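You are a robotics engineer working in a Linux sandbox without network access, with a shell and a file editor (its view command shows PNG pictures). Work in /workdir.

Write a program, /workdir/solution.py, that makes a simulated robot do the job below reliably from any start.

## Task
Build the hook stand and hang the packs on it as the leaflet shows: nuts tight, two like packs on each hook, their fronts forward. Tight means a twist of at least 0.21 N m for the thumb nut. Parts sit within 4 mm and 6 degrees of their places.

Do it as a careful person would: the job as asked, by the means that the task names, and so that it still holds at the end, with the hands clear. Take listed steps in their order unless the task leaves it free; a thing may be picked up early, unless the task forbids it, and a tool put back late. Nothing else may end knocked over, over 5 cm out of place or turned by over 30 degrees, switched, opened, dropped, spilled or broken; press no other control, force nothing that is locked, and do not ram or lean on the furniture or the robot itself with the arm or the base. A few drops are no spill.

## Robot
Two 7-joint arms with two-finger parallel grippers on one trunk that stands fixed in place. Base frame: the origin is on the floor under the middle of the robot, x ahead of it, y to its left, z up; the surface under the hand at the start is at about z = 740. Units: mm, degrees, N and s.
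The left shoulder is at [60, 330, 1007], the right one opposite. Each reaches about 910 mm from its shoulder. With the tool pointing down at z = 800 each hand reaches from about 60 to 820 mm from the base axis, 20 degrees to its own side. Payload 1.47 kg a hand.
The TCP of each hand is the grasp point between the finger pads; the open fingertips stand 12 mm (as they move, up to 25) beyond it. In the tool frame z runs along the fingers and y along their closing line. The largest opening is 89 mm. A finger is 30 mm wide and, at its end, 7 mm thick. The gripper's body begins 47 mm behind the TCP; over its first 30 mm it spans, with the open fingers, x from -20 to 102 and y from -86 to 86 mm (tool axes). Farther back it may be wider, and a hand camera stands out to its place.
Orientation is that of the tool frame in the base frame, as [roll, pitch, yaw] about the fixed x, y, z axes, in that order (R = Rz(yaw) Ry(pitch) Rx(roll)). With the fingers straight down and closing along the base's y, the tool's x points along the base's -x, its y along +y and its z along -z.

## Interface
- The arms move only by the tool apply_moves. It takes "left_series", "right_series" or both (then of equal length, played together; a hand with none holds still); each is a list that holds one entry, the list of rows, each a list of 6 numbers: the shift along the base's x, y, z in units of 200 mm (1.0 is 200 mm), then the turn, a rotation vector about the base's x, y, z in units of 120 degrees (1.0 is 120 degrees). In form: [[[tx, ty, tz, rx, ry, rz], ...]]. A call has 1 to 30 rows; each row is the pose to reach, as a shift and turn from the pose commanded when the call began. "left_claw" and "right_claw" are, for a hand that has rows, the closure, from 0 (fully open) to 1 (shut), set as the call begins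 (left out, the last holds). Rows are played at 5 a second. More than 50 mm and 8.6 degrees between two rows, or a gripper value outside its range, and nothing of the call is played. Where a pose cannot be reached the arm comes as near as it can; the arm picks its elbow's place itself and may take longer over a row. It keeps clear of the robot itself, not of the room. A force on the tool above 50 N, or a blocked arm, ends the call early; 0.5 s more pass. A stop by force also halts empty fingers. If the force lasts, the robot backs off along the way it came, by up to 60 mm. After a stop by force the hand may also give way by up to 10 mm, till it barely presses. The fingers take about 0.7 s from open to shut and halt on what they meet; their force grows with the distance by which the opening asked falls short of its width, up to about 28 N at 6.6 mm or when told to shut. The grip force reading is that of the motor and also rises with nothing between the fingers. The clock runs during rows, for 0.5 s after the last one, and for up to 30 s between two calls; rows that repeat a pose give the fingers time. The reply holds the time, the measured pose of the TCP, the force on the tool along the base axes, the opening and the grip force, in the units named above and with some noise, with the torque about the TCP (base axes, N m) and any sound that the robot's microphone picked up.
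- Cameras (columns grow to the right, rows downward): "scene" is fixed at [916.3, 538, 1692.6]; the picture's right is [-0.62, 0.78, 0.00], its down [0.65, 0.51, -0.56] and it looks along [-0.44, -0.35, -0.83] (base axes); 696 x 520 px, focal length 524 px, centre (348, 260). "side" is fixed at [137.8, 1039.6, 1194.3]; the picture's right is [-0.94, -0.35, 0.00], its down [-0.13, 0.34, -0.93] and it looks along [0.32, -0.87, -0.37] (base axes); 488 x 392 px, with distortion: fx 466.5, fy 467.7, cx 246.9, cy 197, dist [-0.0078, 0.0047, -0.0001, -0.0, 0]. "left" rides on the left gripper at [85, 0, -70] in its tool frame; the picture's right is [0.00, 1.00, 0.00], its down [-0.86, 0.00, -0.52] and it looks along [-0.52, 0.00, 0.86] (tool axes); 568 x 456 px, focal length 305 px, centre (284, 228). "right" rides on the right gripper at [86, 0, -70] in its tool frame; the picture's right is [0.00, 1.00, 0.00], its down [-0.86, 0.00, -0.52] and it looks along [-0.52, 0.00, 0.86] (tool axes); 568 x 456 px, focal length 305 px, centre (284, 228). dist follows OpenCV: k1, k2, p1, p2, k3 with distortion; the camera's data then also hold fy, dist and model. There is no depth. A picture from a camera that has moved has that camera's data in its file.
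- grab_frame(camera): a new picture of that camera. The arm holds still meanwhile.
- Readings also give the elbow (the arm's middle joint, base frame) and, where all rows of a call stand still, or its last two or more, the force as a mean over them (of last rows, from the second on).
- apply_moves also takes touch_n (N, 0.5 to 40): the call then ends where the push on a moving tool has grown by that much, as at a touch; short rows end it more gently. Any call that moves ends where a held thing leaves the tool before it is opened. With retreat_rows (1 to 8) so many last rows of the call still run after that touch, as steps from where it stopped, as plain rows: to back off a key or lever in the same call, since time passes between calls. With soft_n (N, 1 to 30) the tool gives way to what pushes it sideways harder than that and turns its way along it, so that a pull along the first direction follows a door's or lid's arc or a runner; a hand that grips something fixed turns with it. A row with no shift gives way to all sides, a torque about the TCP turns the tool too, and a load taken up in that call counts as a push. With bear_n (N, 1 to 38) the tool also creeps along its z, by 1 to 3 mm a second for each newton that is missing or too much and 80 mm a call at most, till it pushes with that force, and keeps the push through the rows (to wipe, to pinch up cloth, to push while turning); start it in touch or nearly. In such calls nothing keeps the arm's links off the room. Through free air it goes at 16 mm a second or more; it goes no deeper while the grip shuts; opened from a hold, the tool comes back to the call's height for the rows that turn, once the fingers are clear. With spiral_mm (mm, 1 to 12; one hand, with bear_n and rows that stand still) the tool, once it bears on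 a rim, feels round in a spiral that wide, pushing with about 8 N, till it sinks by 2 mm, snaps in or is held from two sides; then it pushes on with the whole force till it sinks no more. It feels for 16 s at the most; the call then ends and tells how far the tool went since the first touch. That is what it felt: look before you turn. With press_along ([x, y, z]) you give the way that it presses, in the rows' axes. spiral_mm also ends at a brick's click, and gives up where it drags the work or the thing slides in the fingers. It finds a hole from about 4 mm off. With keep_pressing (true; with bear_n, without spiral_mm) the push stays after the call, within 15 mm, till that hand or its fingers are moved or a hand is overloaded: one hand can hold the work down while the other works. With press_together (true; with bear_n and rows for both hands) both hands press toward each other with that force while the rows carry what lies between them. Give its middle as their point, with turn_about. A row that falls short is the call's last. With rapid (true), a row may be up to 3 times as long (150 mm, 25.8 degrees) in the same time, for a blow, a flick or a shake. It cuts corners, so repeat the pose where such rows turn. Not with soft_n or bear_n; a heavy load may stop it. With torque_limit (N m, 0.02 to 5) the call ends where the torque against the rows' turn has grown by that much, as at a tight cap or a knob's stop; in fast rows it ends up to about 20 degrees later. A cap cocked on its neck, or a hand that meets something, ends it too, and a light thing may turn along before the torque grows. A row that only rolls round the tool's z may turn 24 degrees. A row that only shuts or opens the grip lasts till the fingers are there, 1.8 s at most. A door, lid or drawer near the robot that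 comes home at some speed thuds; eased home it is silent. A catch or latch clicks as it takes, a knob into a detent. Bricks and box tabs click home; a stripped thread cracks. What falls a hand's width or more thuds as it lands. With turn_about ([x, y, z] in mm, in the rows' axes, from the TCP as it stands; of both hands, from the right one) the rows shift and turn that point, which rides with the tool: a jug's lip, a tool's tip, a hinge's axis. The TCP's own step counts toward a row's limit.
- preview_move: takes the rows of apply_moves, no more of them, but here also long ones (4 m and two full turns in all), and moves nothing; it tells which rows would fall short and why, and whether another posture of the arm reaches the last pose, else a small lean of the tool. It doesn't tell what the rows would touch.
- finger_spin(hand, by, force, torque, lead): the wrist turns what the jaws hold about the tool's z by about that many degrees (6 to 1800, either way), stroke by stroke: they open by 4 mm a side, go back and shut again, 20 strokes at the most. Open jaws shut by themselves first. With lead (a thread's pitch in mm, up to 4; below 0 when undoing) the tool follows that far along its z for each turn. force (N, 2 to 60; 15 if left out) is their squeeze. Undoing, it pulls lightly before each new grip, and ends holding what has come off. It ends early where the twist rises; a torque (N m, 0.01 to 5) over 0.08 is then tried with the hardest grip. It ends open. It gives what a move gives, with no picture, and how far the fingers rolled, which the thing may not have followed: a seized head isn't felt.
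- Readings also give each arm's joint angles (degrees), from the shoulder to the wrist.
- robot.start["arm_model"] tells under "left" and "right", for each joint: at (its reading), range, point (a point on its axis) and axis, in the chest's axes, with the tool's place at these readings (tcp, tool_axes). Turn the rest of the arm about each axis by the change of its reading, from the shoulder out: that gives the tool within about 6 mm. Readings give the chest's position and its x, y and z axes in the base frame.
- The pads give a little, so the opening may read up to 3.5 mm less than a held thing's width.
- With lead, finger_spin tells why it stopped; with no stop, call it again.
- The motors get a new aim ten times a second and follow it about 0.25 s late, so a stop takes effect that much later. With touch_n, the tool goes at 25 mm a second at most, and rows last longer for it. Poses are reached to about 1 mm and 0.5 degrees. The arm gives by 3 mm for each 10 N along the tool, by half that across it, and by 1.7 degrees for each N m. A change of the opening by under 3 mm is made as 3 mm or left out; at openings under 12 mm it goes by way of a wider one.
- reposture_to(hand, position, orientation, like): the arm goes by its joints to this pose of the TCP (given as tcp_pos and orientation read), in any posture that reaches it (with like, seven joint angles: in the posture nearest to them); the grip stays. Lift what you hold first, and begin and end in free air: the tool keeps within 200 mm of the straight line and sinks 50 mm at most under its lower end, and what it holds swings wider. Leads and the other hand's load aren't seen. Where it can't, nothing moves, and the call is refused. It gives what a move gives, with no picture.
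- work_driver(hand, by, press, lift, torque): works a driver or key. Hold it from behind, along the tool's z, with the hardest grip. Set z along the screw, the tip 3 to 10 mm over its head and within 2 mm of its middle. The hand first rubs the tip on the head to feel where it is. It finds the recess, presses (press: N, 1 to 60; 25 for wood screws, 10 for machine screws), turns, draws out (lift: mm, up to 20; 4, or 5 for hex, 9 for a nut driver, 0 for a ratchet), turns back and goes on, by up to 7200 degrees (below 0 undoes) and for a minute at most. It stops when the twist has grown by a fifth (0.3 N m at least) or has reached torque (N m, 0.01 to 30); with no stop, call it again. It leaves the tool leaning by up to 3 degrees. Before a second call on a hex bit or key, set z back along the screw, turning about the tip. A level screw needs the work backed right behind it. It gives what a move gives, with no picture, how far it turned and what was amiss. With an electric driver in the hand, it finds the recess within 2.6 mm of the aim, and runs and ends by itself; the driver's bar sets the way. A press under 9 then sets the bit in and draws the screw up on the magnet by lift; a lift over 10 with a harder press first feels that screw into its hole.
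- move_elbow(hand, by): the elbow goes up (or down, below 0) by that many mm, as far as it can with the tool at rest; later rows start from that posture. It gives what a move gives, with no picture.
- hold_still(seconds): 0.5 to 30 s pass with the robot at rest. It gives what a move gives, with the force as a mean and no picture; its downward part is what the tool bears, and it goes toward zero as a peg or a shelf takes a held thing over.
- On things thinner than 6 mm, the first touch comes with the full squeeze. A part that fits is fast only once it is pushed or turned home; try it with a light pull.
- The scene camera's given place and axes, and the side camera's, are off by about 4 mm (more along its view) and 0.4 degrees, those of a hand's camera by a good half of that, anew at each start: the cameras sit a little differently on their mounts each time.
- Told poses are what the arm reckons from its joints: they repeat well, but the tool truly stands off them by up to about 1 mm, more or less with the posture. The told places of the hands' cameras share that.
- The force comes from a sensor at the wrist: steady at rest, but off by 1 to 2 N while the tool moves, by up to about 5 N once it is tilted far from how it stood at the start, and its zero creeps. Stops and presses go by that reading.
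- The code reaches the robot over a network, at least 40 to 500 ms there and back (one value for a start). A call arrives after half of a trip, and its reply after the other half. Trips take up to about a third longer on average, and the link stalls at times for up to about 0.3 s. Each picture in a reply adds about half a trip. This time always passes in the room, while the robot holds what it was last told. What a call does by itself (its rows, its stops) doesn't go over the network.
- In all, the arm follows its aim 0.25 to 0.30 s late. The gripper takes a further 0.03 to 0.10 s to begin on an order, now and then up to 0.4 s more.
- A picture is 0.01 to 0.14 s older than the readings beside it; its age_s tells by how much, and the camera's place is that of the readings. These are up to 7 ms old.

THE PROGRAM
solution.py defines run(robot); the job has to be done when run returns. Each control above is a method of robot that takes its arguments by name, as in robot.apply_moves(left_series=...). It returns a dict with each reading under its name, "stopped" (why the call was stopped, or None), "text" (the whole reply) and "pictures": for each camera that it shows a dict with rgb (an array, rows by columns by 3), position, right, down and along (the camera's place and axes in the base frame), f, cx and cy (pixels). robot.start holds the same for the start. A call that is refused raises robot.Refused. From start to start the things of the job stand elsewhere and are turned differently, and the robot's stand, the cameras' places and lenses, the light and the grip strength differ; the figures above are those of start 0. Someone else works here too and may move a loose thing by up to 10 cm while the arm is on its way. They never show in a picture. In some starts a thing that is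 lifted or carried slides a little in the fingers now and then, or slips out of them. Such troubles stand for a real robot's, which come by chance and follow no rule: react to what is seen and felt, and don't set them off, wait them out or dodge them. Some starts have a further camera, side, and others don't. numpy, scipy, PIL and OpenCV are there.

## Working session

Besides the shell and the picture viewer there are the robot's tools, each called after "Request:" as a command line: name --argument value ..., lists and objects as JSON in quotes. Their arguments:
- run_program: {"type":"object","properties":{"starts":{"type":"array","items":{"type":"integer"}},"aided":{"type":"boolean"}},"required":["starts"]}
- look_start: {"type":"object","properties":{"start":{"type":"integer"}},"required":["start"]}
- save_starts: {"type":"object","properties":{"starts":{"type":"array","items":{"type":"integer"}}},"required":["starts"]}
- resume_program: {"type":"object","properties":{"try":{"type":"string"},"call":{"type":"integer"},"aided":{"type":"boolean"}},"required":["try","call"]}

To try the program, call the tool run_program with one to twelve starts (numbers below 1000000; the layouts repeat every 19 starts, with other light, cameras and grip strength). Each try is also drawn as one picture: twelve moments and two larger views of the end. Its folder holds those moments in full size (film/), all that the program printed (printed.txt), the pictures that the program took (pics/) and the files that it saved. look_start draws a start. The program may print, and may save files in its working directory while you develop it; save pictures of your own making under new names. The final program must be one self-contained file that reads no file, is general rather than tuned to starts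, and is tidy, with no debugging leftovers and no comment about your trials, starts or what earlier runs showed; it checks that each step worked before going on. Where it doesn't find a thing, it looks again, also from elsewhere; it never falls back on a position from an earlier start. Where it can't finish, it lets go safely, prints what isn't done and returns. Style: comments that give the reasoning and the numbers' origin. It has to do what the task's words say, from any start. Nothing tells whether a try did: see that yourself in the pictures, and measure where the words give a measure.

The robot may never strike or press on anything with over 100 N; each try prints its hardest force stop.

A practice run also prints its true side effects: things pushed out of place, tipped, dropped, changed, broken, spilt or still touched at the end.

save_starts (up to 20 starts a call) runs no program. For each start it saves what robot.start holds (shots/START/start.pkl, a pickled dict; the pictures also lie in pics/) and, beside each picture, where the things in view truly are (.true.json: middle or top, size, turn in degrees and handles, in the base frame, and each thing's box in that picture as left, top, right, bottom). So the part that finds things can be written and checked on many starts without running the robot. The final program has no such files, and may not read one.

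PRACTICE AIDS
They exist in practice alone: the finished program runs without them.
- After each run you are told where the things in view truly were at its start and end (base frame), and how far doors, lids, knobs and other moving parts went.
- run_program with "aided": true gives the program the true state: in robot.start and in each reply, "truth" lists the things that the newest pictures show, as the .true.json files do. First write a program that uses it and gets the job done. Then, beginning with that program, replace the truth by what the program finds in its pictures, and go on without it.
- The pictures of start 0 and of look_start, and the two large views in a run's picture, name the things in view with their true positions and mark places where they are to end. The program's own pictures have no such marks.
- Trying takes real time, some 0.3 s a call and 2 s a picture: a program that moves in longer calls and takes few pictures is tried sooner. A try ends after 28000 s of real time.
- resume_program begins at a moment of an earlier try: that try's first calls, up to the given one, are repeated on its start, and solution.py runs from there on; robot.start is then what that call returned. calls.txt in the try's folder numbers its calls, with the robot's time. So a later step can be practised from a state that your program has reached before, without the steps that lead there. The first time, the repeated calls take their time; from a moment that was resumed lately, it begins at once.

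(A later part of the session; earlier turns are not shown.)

```bash
cd /workdir && wc -l src/*.py && cat src/d_find.py
```

```text
   216 src/a_geom.py
   182 src/b_parts.py
   167 src/c_fit.py
   382 src/d_find.py
   211 src/e_arm.py
   628 src/f_plan.py
   300 src/g_scout.py
   356 src/h_build.py
  2442 total


# ---------------------------------------------------------------- finding things by their colour and outline
# Colours are logarithms of red and blue over green, less those of the table, which takes out the light and the cast.

HUES = {'pink': (37, 17), 'purple': (71, 17), 'blue': (120, 25), 'yellow': (-81, 16), 'green': (-118, 21)}
GRID = 3.0
GRID_X, GRID_Y = np.arange(150, 1100, GRID), np.arange(-800, 800, GRID)


def ramp(x, low, high):
    return np.clip((x - low) / (high - low), 0, 1)


def log_colours(view):
    return np.log(cv2.GaussianBlur(view.rgb.astype(np.float32), (0, 0), 0.9) + 3)


def table_colour(views):
    """The table's is the commonest colour in the pictures."""
    c = np.vstack([log_colours(v)[::6, ::6][~covered(v)[::6, ::6]] for v in views])
    tint = c[:, ::2] - c[:, 1:2]
    counts, r, b = np.histogram2d(*tint.T, bins=80, range=((-0.4, 0.4), (-0.6, 0.2)))
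    i, j = np.unravel_index(ndimage.gaussian_filter(counts, 1.5).argmax(), counts.shape)
    return np.median(c[norm(tint - (r[i], b[j])) < 0.04], 0)


def covered(view, bodies=None):
    """The pixels that these bodies take up (by default the fingers)."""
    if bodies is None:
        if view.fingers is None:
            view.fingers = covered(view, [(view.hand, view.tool)])
        return view.fingers
    uv = np.stack(np.meshgrid(*[np.arange(1.5, n, 4) for n in view.size]), -1)
    rays, hit = view.rays(uv.reshape(-1, 2)), np.zeros(uv.shape[:2], np.uint8)
    for shape, T in bodies:
        hit |= np.isfinite(shape.entry(T, view.origin, rays, 3.0)).reshape(hit.shape)
    return cv2.resize(hit, tuple(view.size), interpolation=cv2.INTER_NEAREST) > 0


def colour_map(view, colour):
    """For each pixel, from 0 to 1, how well it has the colour. The view keeps the last such map."""
    if colour != view.colour:
        c = log_colours(view) - view.camera.table
        red, blue, bright = c[..., 0] - c[..., 1], c[..., 2] - c[..., 1], c.mean(-1)
        depth, hue = np.hypot(red, blue), np.degrees(np.arctan2(blue, red))
        if colour in HUES:
            m = ramp(depth, 0.24, 0.4) * ramp(HUES[colour][1] - np.abs(hue - HUES[colour][0]), -2, 2)
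        elif colour == 'wood':
            m = ramp(red, 0.06, 0.11) * ramp(blue, 0.1, 0.04) * ramp(blue / np.maximum(red, 0.01), -3.2, -2.4)
        elif colour == 'table':
            m = ramp(depth, 0.1, 0.06) * ramp(bright, -0.9, -0.7)
        elif colour == 'grey':
            m = ramp(depth, 0.45, 0.35) * ramp(bright, -1.0, -0.8)
        else:
            # Dark parts are darker than their surroundings and, unlike shadows, bluer.
            around = cv2.resize(bright, None, fx=0.125, fy=0.125, interpolation=cv2.INTER_AREA)
            around = cv2.morphologyEx(np.clip(around, -0.6, 0.1), cv2.MORPH_CLOSE, np.ones((15, 15)))
            darkness = cv2.resize(around, tuple(view.size)) - bright + 1.5 * np.minimum(blue, 0.25)
            m = ramp(darkness, 0.6, 0.9) * ramp(depth, 0.5, 0.38)
        if colour not in ('table', 'dark', 'grey'):
            # Labels and print are holes in the colour.
            m = np.maximum(m, ndimage.binary_fill_holes(m > 0.5) & (m <= 0.5))
        view.colour, view.map = colour, np.uint8(255 * m)
    return view.map / np.float32(255)


def silhouette(view, solids):
    """The pixels that these (solid, pose) pairs take up, with 2 mm to spare."""
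    mask = np.zeros(view.size[::-1], np.uint8)
    for solid, T in solids:
        V = carry(T, solid.V + 2 * unit(solid.V - solid.V.mean(0)))
        if carry(inv(view.T), V)[:, 2].min() > 20:
            cv2.fillConvexPoly(mask, cv2.convexHull(np.int32(view.project(V).round())), 1)
    return mask > 0


def evidence(view, colour, known, table=None):
    """+1 where a pixel has the colour and -1 where not; 0 where a known thing explains it or may be in the way."""
    e = 2 * colour_map(view, colour) - 1
    if table and colour in ('yellow', 'dark'):
        # The floor is yellowish and the room is dark, so these colours only count against the table's top.
        rows, columns = np.nonzero(e > 0)
        e[rows, columns] *= table.distance(view.on_level(np.c_[columns, rows], TABLE)) < -4
    e[covered(view) | covered(view, [(t.shape, t.T) for t in known if t.shape is EASEL])] = 0
    e[silhouette(view, [(s, t.T) for t in known if t.colour == colour for s in t.kind.marked])] = 0
    # Any thing has dark places, so there the dark colour tells nothing either way.
    e[silhouette(view, [(s, t.T) for t in known if t.kind.loose for s in t.shape.solids]) & ((e < 0) | (colour == 'dark'))] = 0
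    return e


def votes(views, maps, z):
    """For a grid of points at one height: the mean evidence of the pictures that see them."""
    total, seen = np.zeros((2, len(GRID_X), len(GRID_Y)), np.float32)
    for view, e in zip(views, maps):
        K = np.array([[view.f, 0, view.c[0]], [0, view.f, view.c[1]], [0, 0, 1]])
        H = K @ inv(view.T)[:3] @ np.array([[0, GRID, GRID_X[0]], [GRID, 0, GRID_Y[0]], [0, 0, z], [0, 0, 1]])
        ahead = H[2, 0] * np.arange(len(GRID_Y)) + H[2, 1] * np.arange(len(GRID_X))[:, None] + H[2, 2] > 30
        e = cv2.warpPerspective(e, H, total.shape[::-1], flags=cv2.INTER_LINEAR | cv2.WARP_INVERSE_MAP) * ahead
        total, seen = total + e, seen + (e != 0)
    return np.where(seen >= min(2, len(views)), total / np.maximum(seen, 1), -1)


def table_outline(views):
    """The table's top, as the smallest rectangle round the large patches of its colour."""
    top = votes(views, [evidence(v, 'table', []) for v in views], TABLE) > 0
    labels, _ = ndimage.label(cv2.morphologyEx(np.uint8(top), cv2.MORPH_OPEN, np.ones((15, 15))))
    i, j = np.nonzero((labels > 0) & (np.bincount(labels.ravel())[labels] * GRID ** 2 > 150 ** 2))
    corners = cv2.boxPoints(cv2.minAreaRect(np.float32(np.c_[GRID_X[i], GRID_Y[j]])))
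    return Solid(cv2.convexHull(corners)[:, 0], -1e4, 1e4)


def patches(views, maps, heights):
    """Middles of the places that have the colour from most sides, the largest first."""
    level = np.max([votes(views, maps, TABLE + z) for z in heights], 0)
    # Widening the patches bridges the bar's ribs.
    labels, _ = ndimage.label(ndimage.binary_dilation(level > 0.25))
    found = []
    for k, window in enumerate(ndimage.find_objects(labels), 1):
        weight = np.maximum(level[window], 0) ** 2 * (labels[window] == k)
        corner = np.array([GRID_X[window[0].start], GRID_Y[window[1].start]])
        found.append((weight.sum() * GRID ** 2, corner + GRID * np.array(ndimage.center_of_mass(weight))))
    return sorted(found, key=lambda f: -f[0])


def best_views(views, point, radius, bodies, count):
    """Indices of a few pictures that show the place well and from different sides."""
    P = point + 0.6 * radius * np.array([(0, 0, 0), (1, 0, 0), (-1, 0, 0), (0, 1, 0), (0, -1, 0)]) + 5 * EZ
    worth = np.array([v.sees(P, bodies).mean() ** 2 / norm(v.origin - point) for v in views])
    ways, chosen = unit([v.origin - point for v in views]), []
    while len(chosen) < count and worth.max() > 1e-4:
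        chosen.append(worth.argmax())
        worth = worth * (0.4 + 0.6 * ramp(norm(ways - ways[chosen[-1]]), 0, 0.7))
        worth[chosen] = 0
    return chosen


class Cutout:
    """The evidence round one point, at a size that suits a kind of thing."""

    def __init__(self, view, e, kind, point, reach):
        self.view, self.kind = view, kind
        self.mm = max(1.3, kind.radius / 45)
        self.zoom = norm(point - view.origin) / view.f / self.mm
        self.centre = view.project(point)
        self.half, self.room = int(1.4 * kind.radius / self.mm), int(1.8 * reach / self.mm)
        size = 2 * (self.half + self.room) + 1
        self.e = cv2.warpAffine(e, np.c_[self.zoom * np.eye(2), size // 2 - self.zoom * self.centre], (size, size))
        self.rate = (view.project(point + np.eye(3)) - self.centre) * self.zoom

    def outline(self, T, half):
        image = np.zeros((2 * half + 1,) * 2, np.float32)
        layers = [(solid.V, 1) for solid in self.kind.marked]
        if self.kind.shape is PACK and carry(inv(T), self.view.origin)[1] > 11:
            layers.append((PACK_BACK, 0))
        for V, shade in layers:
            uv = (self.view.project(carry(T, V)) - self.centre) * self.zoom + half
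            cv2.fillConvexPoly(image, cv2.convexHull(np.int32(uv * 16)), shade, cv2.LINE_8, 4)
        return image

    def gains(self, T, shifts):
        """The evidence (in square mm) inside the thing's outline, for each of these shifts from T."""
        sums = cv2.matchTemplate(self.e, self.outline(T, self.half), cv2.TM_CCORR)
        return sample(sums, (shifts @ self.rate + self.room)[None])[0] * self.mm ** 2

    def overlap(self, T):
        """What the thing's outline and the colour next to it have in common, and what they cover together."""
        inside = self.outline(T, self.half + self.room)
        near = cv2.dilate(inside, np.ones((9, 9)))
        has, told = np.maximum(self.e, 0), np.abs(self.e)
        return np.array([(inside * has).sum(), (inside * told + (near - inside) * has).sum()])


def wire_seen(T, views, others=()):
    """The share of a hook's wire that shows as a line in the pictures."""
    P = carry(T, np.linspace(WIRE[0] + (0, -6, 0), WIRE[1], 20))
    seen = [0.0] * 6
    for view in views:
        Q = P[view.sees(P, list(others) + [(SADDLE, T)])]
        if len(Q):
            across = unit(np.cross(Q - view.origin, T[:3, 1]))
            c = view.shades(view.project(Q[:, None] + np.linspace(-5.5, 5.5, 12)[:, None] * across[:, None]))
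            # A line stands out from both its sides; the edge of another thing does from one only.
            seen += list(ramp(np.minimum(*[norm(c[:, 3:-3] - c[:, [k]]) for k in (0, -1)]).max(1), 8, 22))
    return np.mean(seen)


def marks_seen(kind, T, colour, views, others=()):
    """From -1 to 1, how well the spots that tell a thing's sides apart agree with the pictures."""
    total, count = 0.0, 0.1
    for (points, normal, sign), view in itertools.product(kind.spots, views):
        P = carry(T, points)
        facing = unit(view.origin - P.mean(0)) @ T[:3, :3] @ normal
        P = P[view.sees(P, others)]
        if facing > 0.15 and len(P):
            total += sign * facing * (2 * sample(colour_map(view, colour), view.project(P)[None]) - 1).sum()
            count += facing * len(P)
    return total / count


def likely(kind, T, colour, views, others):
    """From 0 to 1: do the details fit this pose, and is there room for the thing?"""
    V = carry(T, kind.shape.V)
    depth = max([TABLE - V[:, 2].min()] + [-shape.distance(carry(inv(S), V)).min() for shape, S in others if shape is not EASEL])
    detail = wire_seen(T, views, others) if kind.shape is HOOK else marks_seen(kind, T, colour, views, others) if kind.spots else 1
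    return (0.6 + 0.4 * detail) * (1 - 0.5 * ramp(depth, 3, 8))


def orientations(kind, anyhow):
    step = np.clip(600 / kind.radius, 4, 15) if kind.loose else 3.0
    for R in kind.rests:
        span = 360 / len(kind.alike) if abs(R[2, 2]) > 0.9 else 360
        yield from (turn(EZ, a) @ R for a in np.arange(0, span, step))
    if anyhow:
        yield from Rotation.random(anyhow, random_state=1).as_matrix()


def level_under(point, known):
    """The height of the table, the board or the base plate at a place."""
    for thing in known:
        if thing.shape in (BOARD, BASE):
            plate = thing.shape.solids[0]
            if plate.distance(np.r_[carry(inv(thing.T), point)[:2], plate.V[:, 2].mean()]) < 0:
                return TABLE + plate.V[:, 2].max()
    return TABLE


def settle(kind, T, views, known, reaches=FINE):
    """Fits a loose thing. It is taken to lie flat on what is under it unless the pictures clearly say otherwise."""
    others = [(t.shape, t.T) for t in known]
    if not kind.loose:
        return fit(kind.shape, T, views, ON_TABLE, others, reaches)
    T, share = fit(kind.shape, T, views, ANY_WAY, others, reaches)
    up = max((R @ S[:3, :3] for R in kind.rests for S in kind.twins), key=lambda R: R[2] @ T[2, :3])[2]
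    R = from_rotvec(unit(np.cross(T[:3, :3] @ up, EZ)) * angle(T[:3, :3] @ up, EZ)) @ T[:3, :3]
    middle = carry(T, kind.middle)
    flat = kind.resting(R, middle[:2], level_under(middle, known))
    if kind.differ(T, flat)[0] < 4 and kind.differ(T, flat)[1] < 8:
        flat, flat_share = fit(kind.shape, flat, views, ON_TABLE, others, FINE[1:])
        if flat_share > share - 0.05:
            return flat, flat_share
    return T, share


def floor_of(kind, T):
    """How far over the table a thing is to be sought again; 0 for one on the ground."""
    height = lowest(kind.shape, T) - TABLE
    return height if height > 29 else 0


def match(kind, colour, xy, views, maps, known, floor=0, anyhow=0, seeds=()):
    """The pose near xy that best explains the pictures, and how well it does (0 to 1)."""
    others = [(t.shape, t.T) for t in known]
    level = TABLE + floor if floor else level_under(np.r_[xy, 0], known)
    point = np.r_[xy, level + min(kind.middle[2], 30)]
    chosen = best_views(views, point, kind.radius, others, 5)
    if not chosen:
        return None, 0.0
    reach = np.clip(0.7 * kind.radius, 20, 60)
    views, cutouts = [views[i] for i in chosen], [Cutout(views[i], maps[i], kind, point, reach + 15) for i in chosen]
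    across = np.linspace(-reach, reach, 21)
    lifts = np.arange(-24 if floor else TABLE - level, 29, 4.0) if kind.loose else [0.0]
    shifts = np.array(list(itertools.product(across, across, lifts)))
    ranked = []
    for R in orientations(kind, anyhow):
        T = kind.resting(R, xy, level)
        centred = point - carry(T, kind.middle)
        # A picture in which something unknown hides the thing must not outvote the others.
        gains = sum(np.maximum(g, 0.2 * g) for g in (c.gains(shifted(T, centred), shifts - centred) for c in cutouts))
        ranked.append((gains.max(), shifted(T, shifts[gains.argmax()])))
    ranked.sort(key=lambda r: -r[0])
    tried = []
    for gain, T in ranked:
        if len(tried) >= 8 + anyhow // 40 or gain < max((0.7 if len(tried) > 1 else 0.3) * ranked[0][0], 1.0):
            break
        if all(kind.differ(T, S)[1] >= 25 for S in tried):
            tried.append(T)
    best = None, 0.0
    for T in list(seeds) + tried:
        T, share = settle(kind, T, views, known, COARSE[1:])
        turns = [T @ S for S in kind.twins[:len(kind.twins) // len(kind.alike)]]
        detail, T = max(((likely(kind, S, colour, views, others), S) for S in turns), key=lambda d: d[0])
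        common, both = sum(c.overlap(T) for c in cutouts)
        quality = share * detail * common / max(both, 1)
        if quality > best[1]:
            best = T, quality
    return best


# The heights over the table at which to sift for each kind, and the least area (square mm) that counts.
SIFT = {'board': ([8], 10000), 'base': ([7], 1000), 'easel': ([20, 26], 100), 'bar': ([8, 16, 24], 500),
        'hook': ([12, 22, 42], 60), 'nut': ([12, 22, 42], 60), 'pack': ([12, 24, 45, 66], 100)}
ON_STAND = 135.0                 # height of the bar and the wires over the table


def find(names, colour, views, world, where, floor=0, anyhow=0, seeds=()):
    """Things of these kinds and this colour that are not yet known, as (quality, thing).

    They are sought at the seeds and at points that pass where(); anyhow is the number of odd leans to try.
    """
    (heights, least), known = SIFT[names[0]], world.known()
    maps = [evidence(v, colour, known, world.table) for v in views]
    places = [(xy, floor, anyhow, []) for area, xy in patches(views, maps, np.add(heights, floor))
              if area > least and where(np.r_[xy, TABLE + 10])]
    found = []
    for xy, *how in [(T[:2, 3], floor_of(KINDS[names[0]], T), 0, [T]) for T in seeds] + places[:12]:
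        tries = [(KINDS[name], *match(KINDS[name], colour, xy, views, maps, known, *how)) for name in names]
        kind, T, quality = max(tries, key=lambda t: t[2])
        if T is not None:
            found.append((quality, Thing(kind, colour, T)))
    return sorted(found, key=lambda f: -f[0])


# A post is as grey as the base and takes on the colours round it, so it is sought by its long edges.

def long_edges(view, known, table):
    """Straight edges over the table that belong to no known thing, as the rays through their two ends."""
    flat = [t for t in known if t.shape in (BASE, BOARD)]
    taken = np.uint8(covered(view) | covered(view, [(t.shape, t.T) for t in known if t not in flat]))
    for t in flat:
        for uv in view.project(carry(t.T, t.shape.P[view.edge_points(t.shape, t.T)])):
            cv2.circle(taken, np.int32(uv.round()), 3, 1, -1)
    found = cv2.createLineSegmentDetector(quant=1.2).detect(np.uint8(view.image.mean(-1) / 66))[0]
    ends = np.reshape([] if found is None else found, (-1, 2, 2))
    ends = ends[(norm(ends[:, 0] - ends[:, 1]) > 25) & (table.distance(view.on_level(ends, TABLE)).min(1) < -10)]
    return view.rays(np.reshape([e for e in ends if sample(taken, np.linspace(*e, 10)[None]).mean() < 0.4], (-1, 2, 2)))


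def shared_edges(views, known, table):
    """The middles and directions of the edges that two pictures share, the longest first."""
    found = []
    for (a, A), (b, B) in itertools.combinations([(v.origin, long_edges(v, known, table)) for v in views], 2):
        # An edge spans a plane with its camera. The rays through its ends meet the other edge's plane in two points.
        m, n = (unit(np.cross(rays[:, 0], rays[:, 1])) for rays in (A, B))
        i, j = np.nonzero(np.abs(m @ n.T) < 0.985)
        P = np.concatenate([o + rays * ((normal @ (other - o))[:, None, None] / (rays @ normal[..., None] + 1e-9))
                            for o, rays, other, normal in ((a, A[i], b, n[j]), (b, B[j], a, m[i]))], 1)
        d = unit(np.cross(m[i], n[j]))
        s = np.sort((P @ d[..., None]).reshape(-1, 2, 2))
        common, whole = s[..., 1].min(1) - s[..., 0].max(1), np.ptp(s, (1, 2))
        ok = (common > 20) & (whole < POST_TOP) & (np.abs(P[..., 2] - TABLE - 80).max(1) < 90) & (table.distance(P).max(1) < 30)
        found += zip(common[ok] ** 2 / whole[ok], P[ok].mean(1), d[ok])
    edges = []
    for _, p, d in sorted(found, key=lambda f: -f[0]):
        if all(norm(np.cross(p - q, e)) > 4 or abs(d @ e) < 0.99 for q, e in edges):
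            edges.append((p, d))
    return edges


def post_quality(T, share, views, known):
    """A post is grey, and it rests on something. Only when it is upright can it be in a holder or a socket."""
    others, upright = [(t.shape, t.T) for t in known], tilt_of(T) < 5
    room = min([lowest(POST, T) - (level_under(T[:3, 3], known) if upright else TABLE)]
               + [gap(POST, T, shape, S, 12) for shape, S in others if not (upright and shape in (BASE, BOARD))])
    # A picture of a whole post has some 250 edge points; a few of them fit anywhere.
    seen = ramp(sum(len(v.edge_points(POST, T, others)) for v in views), 100, 350)
    return share * seen * (0.35 + 0.2 * marks_seen(KINDS['post'], T, 'grey', views, others)) * (1 - 0.5 * ramp(abs(room), 3, 8))


def fit_post(guesses, views, known):
    """The best of these poses for a post, as (quality, thing). Its long edges also fit when it is shifted or reversed."""
    kind, others = KINDS['post'], [(t.shape, t.T) for t in known]
    views = [views[i] for i in best_views(views, carry(guesses[0], kind.middle), kind.radius, others, 4)]
    T, share = max((fit(POST, T, views, ANY_WAY, others, COARSE[2:5]) for T in guesses if views), key=lambda f: f[1], default=(None, 0))
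    if share < 0.25:
        return 0.0, None
    shifts = [T @ pose((kind.middle[2] + z) * EZ, turn(EX, a)) @ pose(-kind.middle) for z in range(-50, 51, 5) for a in (0, 180)]
    shifts.sort(key=lambda S: -post_quality(*fit(POST, S, views, ANY_WAY, others, (3,)), views, known))
    fits = [settle(kind, S, views, known) for S in shifts[:4]]
    return max(((post_quality(T, share, views, known), Thing(kind, 'grey', T)) for T, share in fits), key=lambda f: f[0])


def find_posts(views, known, table, seeds):
    """Posts as (quality, thing): first those at the seeds, then those along the edges that the pictures share."""
    yield from sorted((fit_post([T], views, known) for T in seeds), key=lambda f: -f[0])
    found = []
    for p, d in shared_edges(views, known, table)[:12]:
        x = unit(np.cross(d, EZ) + 1e-6 * EX)
        # The edge may be any of the four, and the post rolled in any way.
        frames = [pose(p, np.c_[x, np.cross(d, x), d] @ turn(EZ, a)) for a in range(0, 360, 45)]
        found.append(fit_post([T @ pose((8, 8, -POST_SHOULDER / 2)) for T in frames], views, known))
    yield from sorted(found, key=lambda f: -f[0])
```

```bash
cd /workdir && cat src/g_scout.py
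```

```text
# ---------------------------------------------------------------- getting about, and keeping track of the things

# x, y and spin of the left hand, high over its half of the table; the right one mirrors them.
# The camera looks along the spin, so each place is seen from several sides.
SURVEY = ((330, 170, 0), (560, 170, 10), (650, 350, 80), (400, 370, 90), (670, 370, 180),
          (450, 420, 180), (400, 470, 270), (680, 370, 270), (620, 100, 270), (400, 100, 270))
SURVEY_Z = 1050                  # the easel's top is at 1015
CLOSE, WIDE = (190, 240, 300), (300, 360)
FOUND = 0.22                     # a true match has a quality over 0.3, a false one under 0.2
SEEN = 0.35                      # the share of a shape's edges is over 0.5 where it is, and under 0.3 where not
SEATED = (3, 3, 2, 2, 2, 4)      # how a part may sit off its slot
SETTLED = (1, 1, 1, 0.1, 0.1, 0.4)


def close_shape(thing):
    return NEAR_HOOK if thing.shape is HOOK else thing.shape


class Scout:
    """Moves one arm at a time, while the other is parked, and keeps the world true to the pictures."""

    def __init__(self, robot):
        self.arms = [Arm(robot, 'left'), Arm(robot, 'right')]
        self.world, self.active, self.lost, self.base, self.slots = World(), None, [], None, []

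    def wake(self):
        """Brings both arms from any posture into the one that the routes are planned for."""
        for arm in self.arms:
            arm.move(shifted(arm.aim, (min(0, 500 - arm.aim[0, 3]), 0, max(0, 1080 - arm.aim[2, 3]))), pace=45)
        waiting = [arm for arm in self.arms if not arm.reposture(arm.parking)]
        if not all(arm.reposture(arm.parking) for arm in waiting):
            raise Trouble('an arm cannot leave its first posture')

    def park(self):
        if self.active:
            self.go(self.active, self.active.parking, OPEN)
            self.active = None

    def go(self, arm, goal, opening=None):
        if arm is not self.active:
            self.park()
            self.active = arm
        if opening is not None and abs(opening - arm.opening) < 1.5:
            opening = None
        at_once = opening is not None and self.world.hand_room(opening, [arm.aim]) > 6
        if arm.joints.solve(goal, 4) is None:
            raise Trouble(f'the {arm.name} arm does not reach there')
        for attempt in range(3):
            rows = Router(self.world, arm, goal, max(opening, arm.opening) if at_once else arm.opening).rows()
            if rows and arm.follow(rows, opening if at_once else None):
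                break
            if rows and arm.stopped:
                raise Trouble(f'the {arm.name} arm met something on its way')
            if attempt == 2 or (attempt == 1 and not rows):
                raise Trouble(f'the {arm.name} arm finds no way')
            if attempt == 1 or not rows:
                self.unwind(arm)
        if opening is not None and not at_once:
            arm.grip(opening)

    def unwind(self, arm):
        """Rises into free air and takes the usual posture again."""
        u = arm.joints.polar(arm.aim, arm.q)
        usual = arm.joints.unpolar(np.r_[450, u[1], 1120, np.clip(u[3], -130, 130), 0, 0])
        rows = Router(self.world, arm, usual, arm.opening).rows()
        if rows:
            arm.follow(line([arm.aim, *rows], 25, 4.3))
        if self.world.clearance(arm, arm.aim, arm.opening)[1] > 150:
            arm.reposture(usual)

    def look_at(self, arm, thing, distances=CLOSE, count=2, then=None, earlier=()):
        views = list(earlier)
        for i in range(count):
            T = self.world.lookout(arm, thing, distances, views, then if i == count - 1 else None)
            if T is None:
                raise Trouble(f'the {arm.name} arm cannot look at the {thing}')
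            self.go(arm, T, None if arm.load else OPEN)
            views.append(arm.look())
        return views

    # ---- finding

    def survey(self, offset=0):
        """Pictures of the whole table. A later survey takes them from other places."""
        views = []
        for arm in sorted(self.arms, key=lambda a: a is not self.active):
            for x, y, spin in SURVEY:
                T = pose((x - offset, arm.side * (y + offset), SURVEY_Z), tool_axes(arm.side * (spin - offset / 2)))
                if arm.joints.solve(T, 6) is not None:
                    self.go(arm, T, OPEN)
                    views.append(arm.look())
            if arm.camera.table is None:
                arm.camera.table = table_colour([v for v in views if v.camera is arm.camera])
        if self.world.table is None:
            self.world.table = table_outline(views)
        return views

    def all(self, name):
        return [t for t in self.world.things if t.kind.name == name]

    def missing(self, name, colour):
        return STOCK[name, colour] - sum(t.colour == colour for t in self.all(name))

    def on_table(self, point, colour):
        """A pack may lie with its light end over the edge. The edge itself looks like a dark or grey thing."""
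        return self.world.table.distance(point) < (25 if colour in COLOURS else -6)

    def in_the_open(self, point):
        return all(t.shape.distance(carry(inv(t.T), point)) > 0 for t in self.world.things if t.shape in (EASEL, PACK))

    def by_the_stand(self, point):
        return BASE.distance(carry(inv(self.base.T), point)) < 60

    def find_base(self, views):
        """The base comes first: its edges tell how the cameras sit on the hands, and only then do the pictures agree."""
        for _, base in find(['base'], 'green', views, self.world, lambda p: self.on_table(p, 'green')):
            if all(self.calibrated(arm, base, views) for arm in self.arms):
                self.base = base
                self.world.things.append(base)
                return

    def waiting(self, kind, colour):
        """The first empty slot for such a part, if its mates are there."""
        slots = [s for s in self.slots if s.kind is kind and s.colour == colour and not s.thing]
        return [s for s in slots[:1] if all(m.thing for m in s.mates)]

    def claim(self, thing):
        """A part that is on the way into its slot, upright, counts as being in it."""
        for slot in self.waiting(thing.kind, thing.colour):
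            if not thing.slot and tilt_of(thing.T) < 30 and min(thing.kind.differ(thing.T, P)[0] for P in line(slot.poses(), 3)) < 12:
                thing.slot, thing.placed, slot.thing = slot, False, thing

    def take_stock(self, views, anyhow=0):
        """Seeks whatever is missing in these pictures: on the ground, and then, once there is one, on the stand."""
        things = self.world.things
        floors = [0] + [ON_STAND for bar in self.all('bar') if bar.slot]
        for floor, (name, colour) in itertools.product(floors, STOCK):
            if self.missing(name, colour) == 0:
                continue
            # Hooks and nuts have one colour, so each dark place is tried as both. Posts come in the board's holders.
            names = ['hook', 'nut'] if colour == 'dark' else [name]
            seeds = [t.T @ pose((x, 0, BOARD_TOP)) for t in self.all('board') for x in (-HOLDER_X, HOLDER_X) if name == 'post']
            seeds += [P for slot in self.waiting(KINDS[name], colour) for P in line(slot.poses(), 12)]
            where = self.by_the_stand if floor else lambda p: self.on_table(p, colour) and self.in_the_open(p)
            for quality, thing in find(names, colour, views, self.world, where, floor, anyhow, () if floor else seeds):
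                new = all(norm(t.middle - thing.middle) > 16 for t in things if t.kind.loose)
                if quality > FOUND and new and self.on_table(thing.middle, colour) and self.missing(thing.kind.name, colour):
                    if name == 'base':
                        self.shift_stand(thing.T)
                    things.append(self.base if name == 'base' else thing)
                    self.claim(thing)
        self.lost = [t for t in self.lost if self.missing(t.kind.name, t.colour)]

    def lose(self, thing):
        print(f'The {thing} is not where it was.')
        self.world.things.remove(thing)
        self.lost.append(thing)
        if thing.slot and thing.kind.loose:
            thing.slot.thing = None

    def shift_stand(self, T):
        """What is built on the base has gone along with it."""
        for part in self.world.known(self.base):
            if part.slot:
                part.T, part.seen_by = T @ inv(self.base.T) @ part.T, None
        self.base.T = T

    def search(self, thing):
        """Looks round where a lost thing was last, or where it would fall: twice from nearby, then over the whole table."""
        if thing.kind.loose:
            thing.T = shifted(thing.T, (TABLE + 40 - thing.middle[2]) * EZ)
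        views = []
        for distances in (WIDE, CLOSE[1:]):
            arm = self.viewer(thing, distances)
            if arm is None:
                break
            views = self.look_at(arm, thing, distances, 3, earlier=views)
            self.watch(views)
            self.take_stock(views, 300)
            if thing not in self.lost:
                return
        self.take_stock(self.survey(30), 300)
        self.lost = [t for t in self.lost if t is not thing]

    def viewer(self, thing, distances=CLOSE):
        """An arm that can look at the thing, or None: the one at work, unless the thing is far over on the other's side."""
        arms = sorted(self.arms, key=lambda arm: (arm.side * thing.middle[1] < -150, arm is not self.active))
        return next((arm for arm in arms if self.world.lookout(arm, thing, distances, []) is not None), None)

    def watch(self, views, *without):
        """Checks the loose things that the pictures show well. Tells whether they all are where they were."""
        gone = []
        for thing in self.world.known(*without):
            if thing.kind.loose and not thing.slot:
                others, P = self.world.bodies(thing), carry(thing.T, thing.shape.hull[::20])
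                good = [v for v in views if norm(v.origin - thing.middle) < 330 and v.sees(P, others, 15).mean() > 0.7]
                if good and fit(thing.shape, thing.T, good, SEATED, others, COARSE[2:])[1] < 0.7 * SEEN:
                    gone.append(thing)
        for thing in gone:
            self.lose(thing)
        return not gone

    # ---- measuring

    def calibrated(self, arm, base, views):
        """Fits an arm's camera, and the base, to those of the pictures that show the base. Tells whether they agree."""
        others, before = self.world.bodies(base), arm.camera.mount
        views = [v for v in views if v.camera is arm.camera and len(v.edge_points(BASE, base.T, others)) > 80]
        T, share = calibrate(arm.camera, views, base.T, others) if len(views) > 2 else (None, 0)
        if share > 0.6:
            base.T = T
        else:
            arm.camera.mount = before
        return share > 0.6

    def tune(self, arm, earlier):
        """Improves the calibration with close pictures. Earlier ones only help if the base has not been moved since."""
        views, before = self.look_at(arm, self.base, (250, 300), 4), self.base.T
        self.locate(self.base, views)
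        if not self.calibrated(arm, self.base, views + (earlier if max(apart(before, self.base.T)) < 3 else [])):
            raise Trouble(f'the {arm.name} camera could not be calibrated')
        self.base.seen_by, arm.camera.tuned = arm, True

    def refit(self, thing, views):
        views = [views[i] for i in best_views(views, thing.middle, thing.kind.radius, self.world.bodies(thing), 6)]
        if views:
            T, share = settle(thing.kind, thing.T, views, self.world.known(thing), COARSE[2:])
            thing.T = T if share > SEEN else thing.T

    def locate(self, thing, views):
        """Finds a thing that is on the table in close pictures, however it has been turned."""
        known = self.world.known(thing)
        # The base's edges are enough to know it by, and its label may be hidden.
        T, quality = settle(thing.kind, thing.T, views, known, COARSE) if thing is self.base else (None, 0)
        if quality < 0.6:
            maps = [evidence(v, thing.colour, known, self.world.table) for v in views]
            for anyhow in (0, 300) if thing.kind.loose else (0,):
                T, quality = match(thing.kind, thing.colour, thing.middle[:2], views, maps, known, floor_of(thing.kind, thing.T), anyhow, [thing.T])
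                if quality > 1.8 * FOUND:
                    break
        if quality < FOUND:
            self.lose(thing)
            raise Trouble(f'the {thing} has to be sought')
        if thing is self.base and max(apart(T, thing.T)) > 2:
            self.shift_stand(T)
        thing.T = T

    def examine(self, arm, thing, then=None):
        """Measures a thing from close by with the arm that is to work on it."""
        distances, slot = (240, 300) if thing.shape in (BASE, BAR) else CLOSE, thing.slot
        views = self.look_at(arm, thing, distances, then=then)
        if not (slot and thing.kind.loose):
            self.locate(thing, views)
        elif not (self.judge(slot, views) and thing.placed):
            # A bad verdict is checked from other sides. The whole stand may have been shifted, too.
            self.examine(arm, self.base)
            views = self.look_at(arm, thing, distances, earlier=views)
            if not (self.judge(slot, views) or slot.pinned):
                self.lose(thing)
                raise Trouble(f'the {slot.name} is not to be seen in its place')
        thing.seen_by = arm
        self.watch(views, thing)

    def remeasure(self, thing, views):
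        """Corrects a part that has been measured before. Tells whether nothing speaks against its being there."""
        shape, others = close_shape(thing), self.world.bodies(thing)
        if sum(len(v.edge_points(shape, thing.T, others)) for v in views) < 30:
            return True
        T, share = fit(shape, thing.T, views, SETTLED if thing.slot else (2, 2, 0.3, 0.3, 0.3, 2), others, COARSE[2:])
        there = share > SEEN and thing.kind.differ(T, thing.T)[0] < 3.5
        thing.T = T if there else thing.T
        return there

    def judge(self, slot, views):
        """Measures the part in a slot, and decides whether it sits as it should. Tells whether it is seen at all."""
        thing = slot.thing
        for mate in slot.mates:
            self.remeasure(mate.thing, views)
        want, others = slot.poses()[-1], self.world.bodies(thing)
        T, share = fit(close_shape(thing), thing.T, views, SEATED, others, COARSE[2:])
        if share < 1.6 * SEEN:
            # It may be turned, and anywhere on its way in that its like does not take up.
            way = [want] + ([] if slot.pinned else line(slot.poses()[::-1], 5))
            fits = [fit(close_shape(thing), P @ pose(R=turn(EZ, a)), views, SEATED, others) for P in way for a in (0, -12, 12, -28, 28)]
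            likes = [t.T for t in self.world.known(thing) if t.kind is thing.kind]
            fits = [f for f in fits if f[1] > share + 0.1 and all(thing.kind.differ(f[0], S)[0] > 16 for S in likes)]
            T, share = max(fits, key=lambda f: f[1], default=(T, share))
        if share < SEEN:
            return False
        # The front of a pack can only be told while no other one shades it.
        if thing.shape is PACK and not slot.pinned and marks_seen(thing.kind, T, thing.colour, views, others) < -0.4:
            T = T @ pose(R=turn(EZ, 180))
        thing.T = min((T @ S for S in thing.kind.alike), key=lambda S: apart(S, want)[1])
        # A new part must leave some of the tolerance for the measuring. One that others hold in has to stay as it is.
        strict = not thing.placed and slot.misfits < 2
        thing.placed = slot.pinned or (slot.fast and slot.within(0.75 if strict else 1 if slot.misfits < 4 else 2.5))
        print('The {} sits {:.1f} mm and {:.1f} degrees off its place.'.format(slot.name, *slot.error()))
        return True
```

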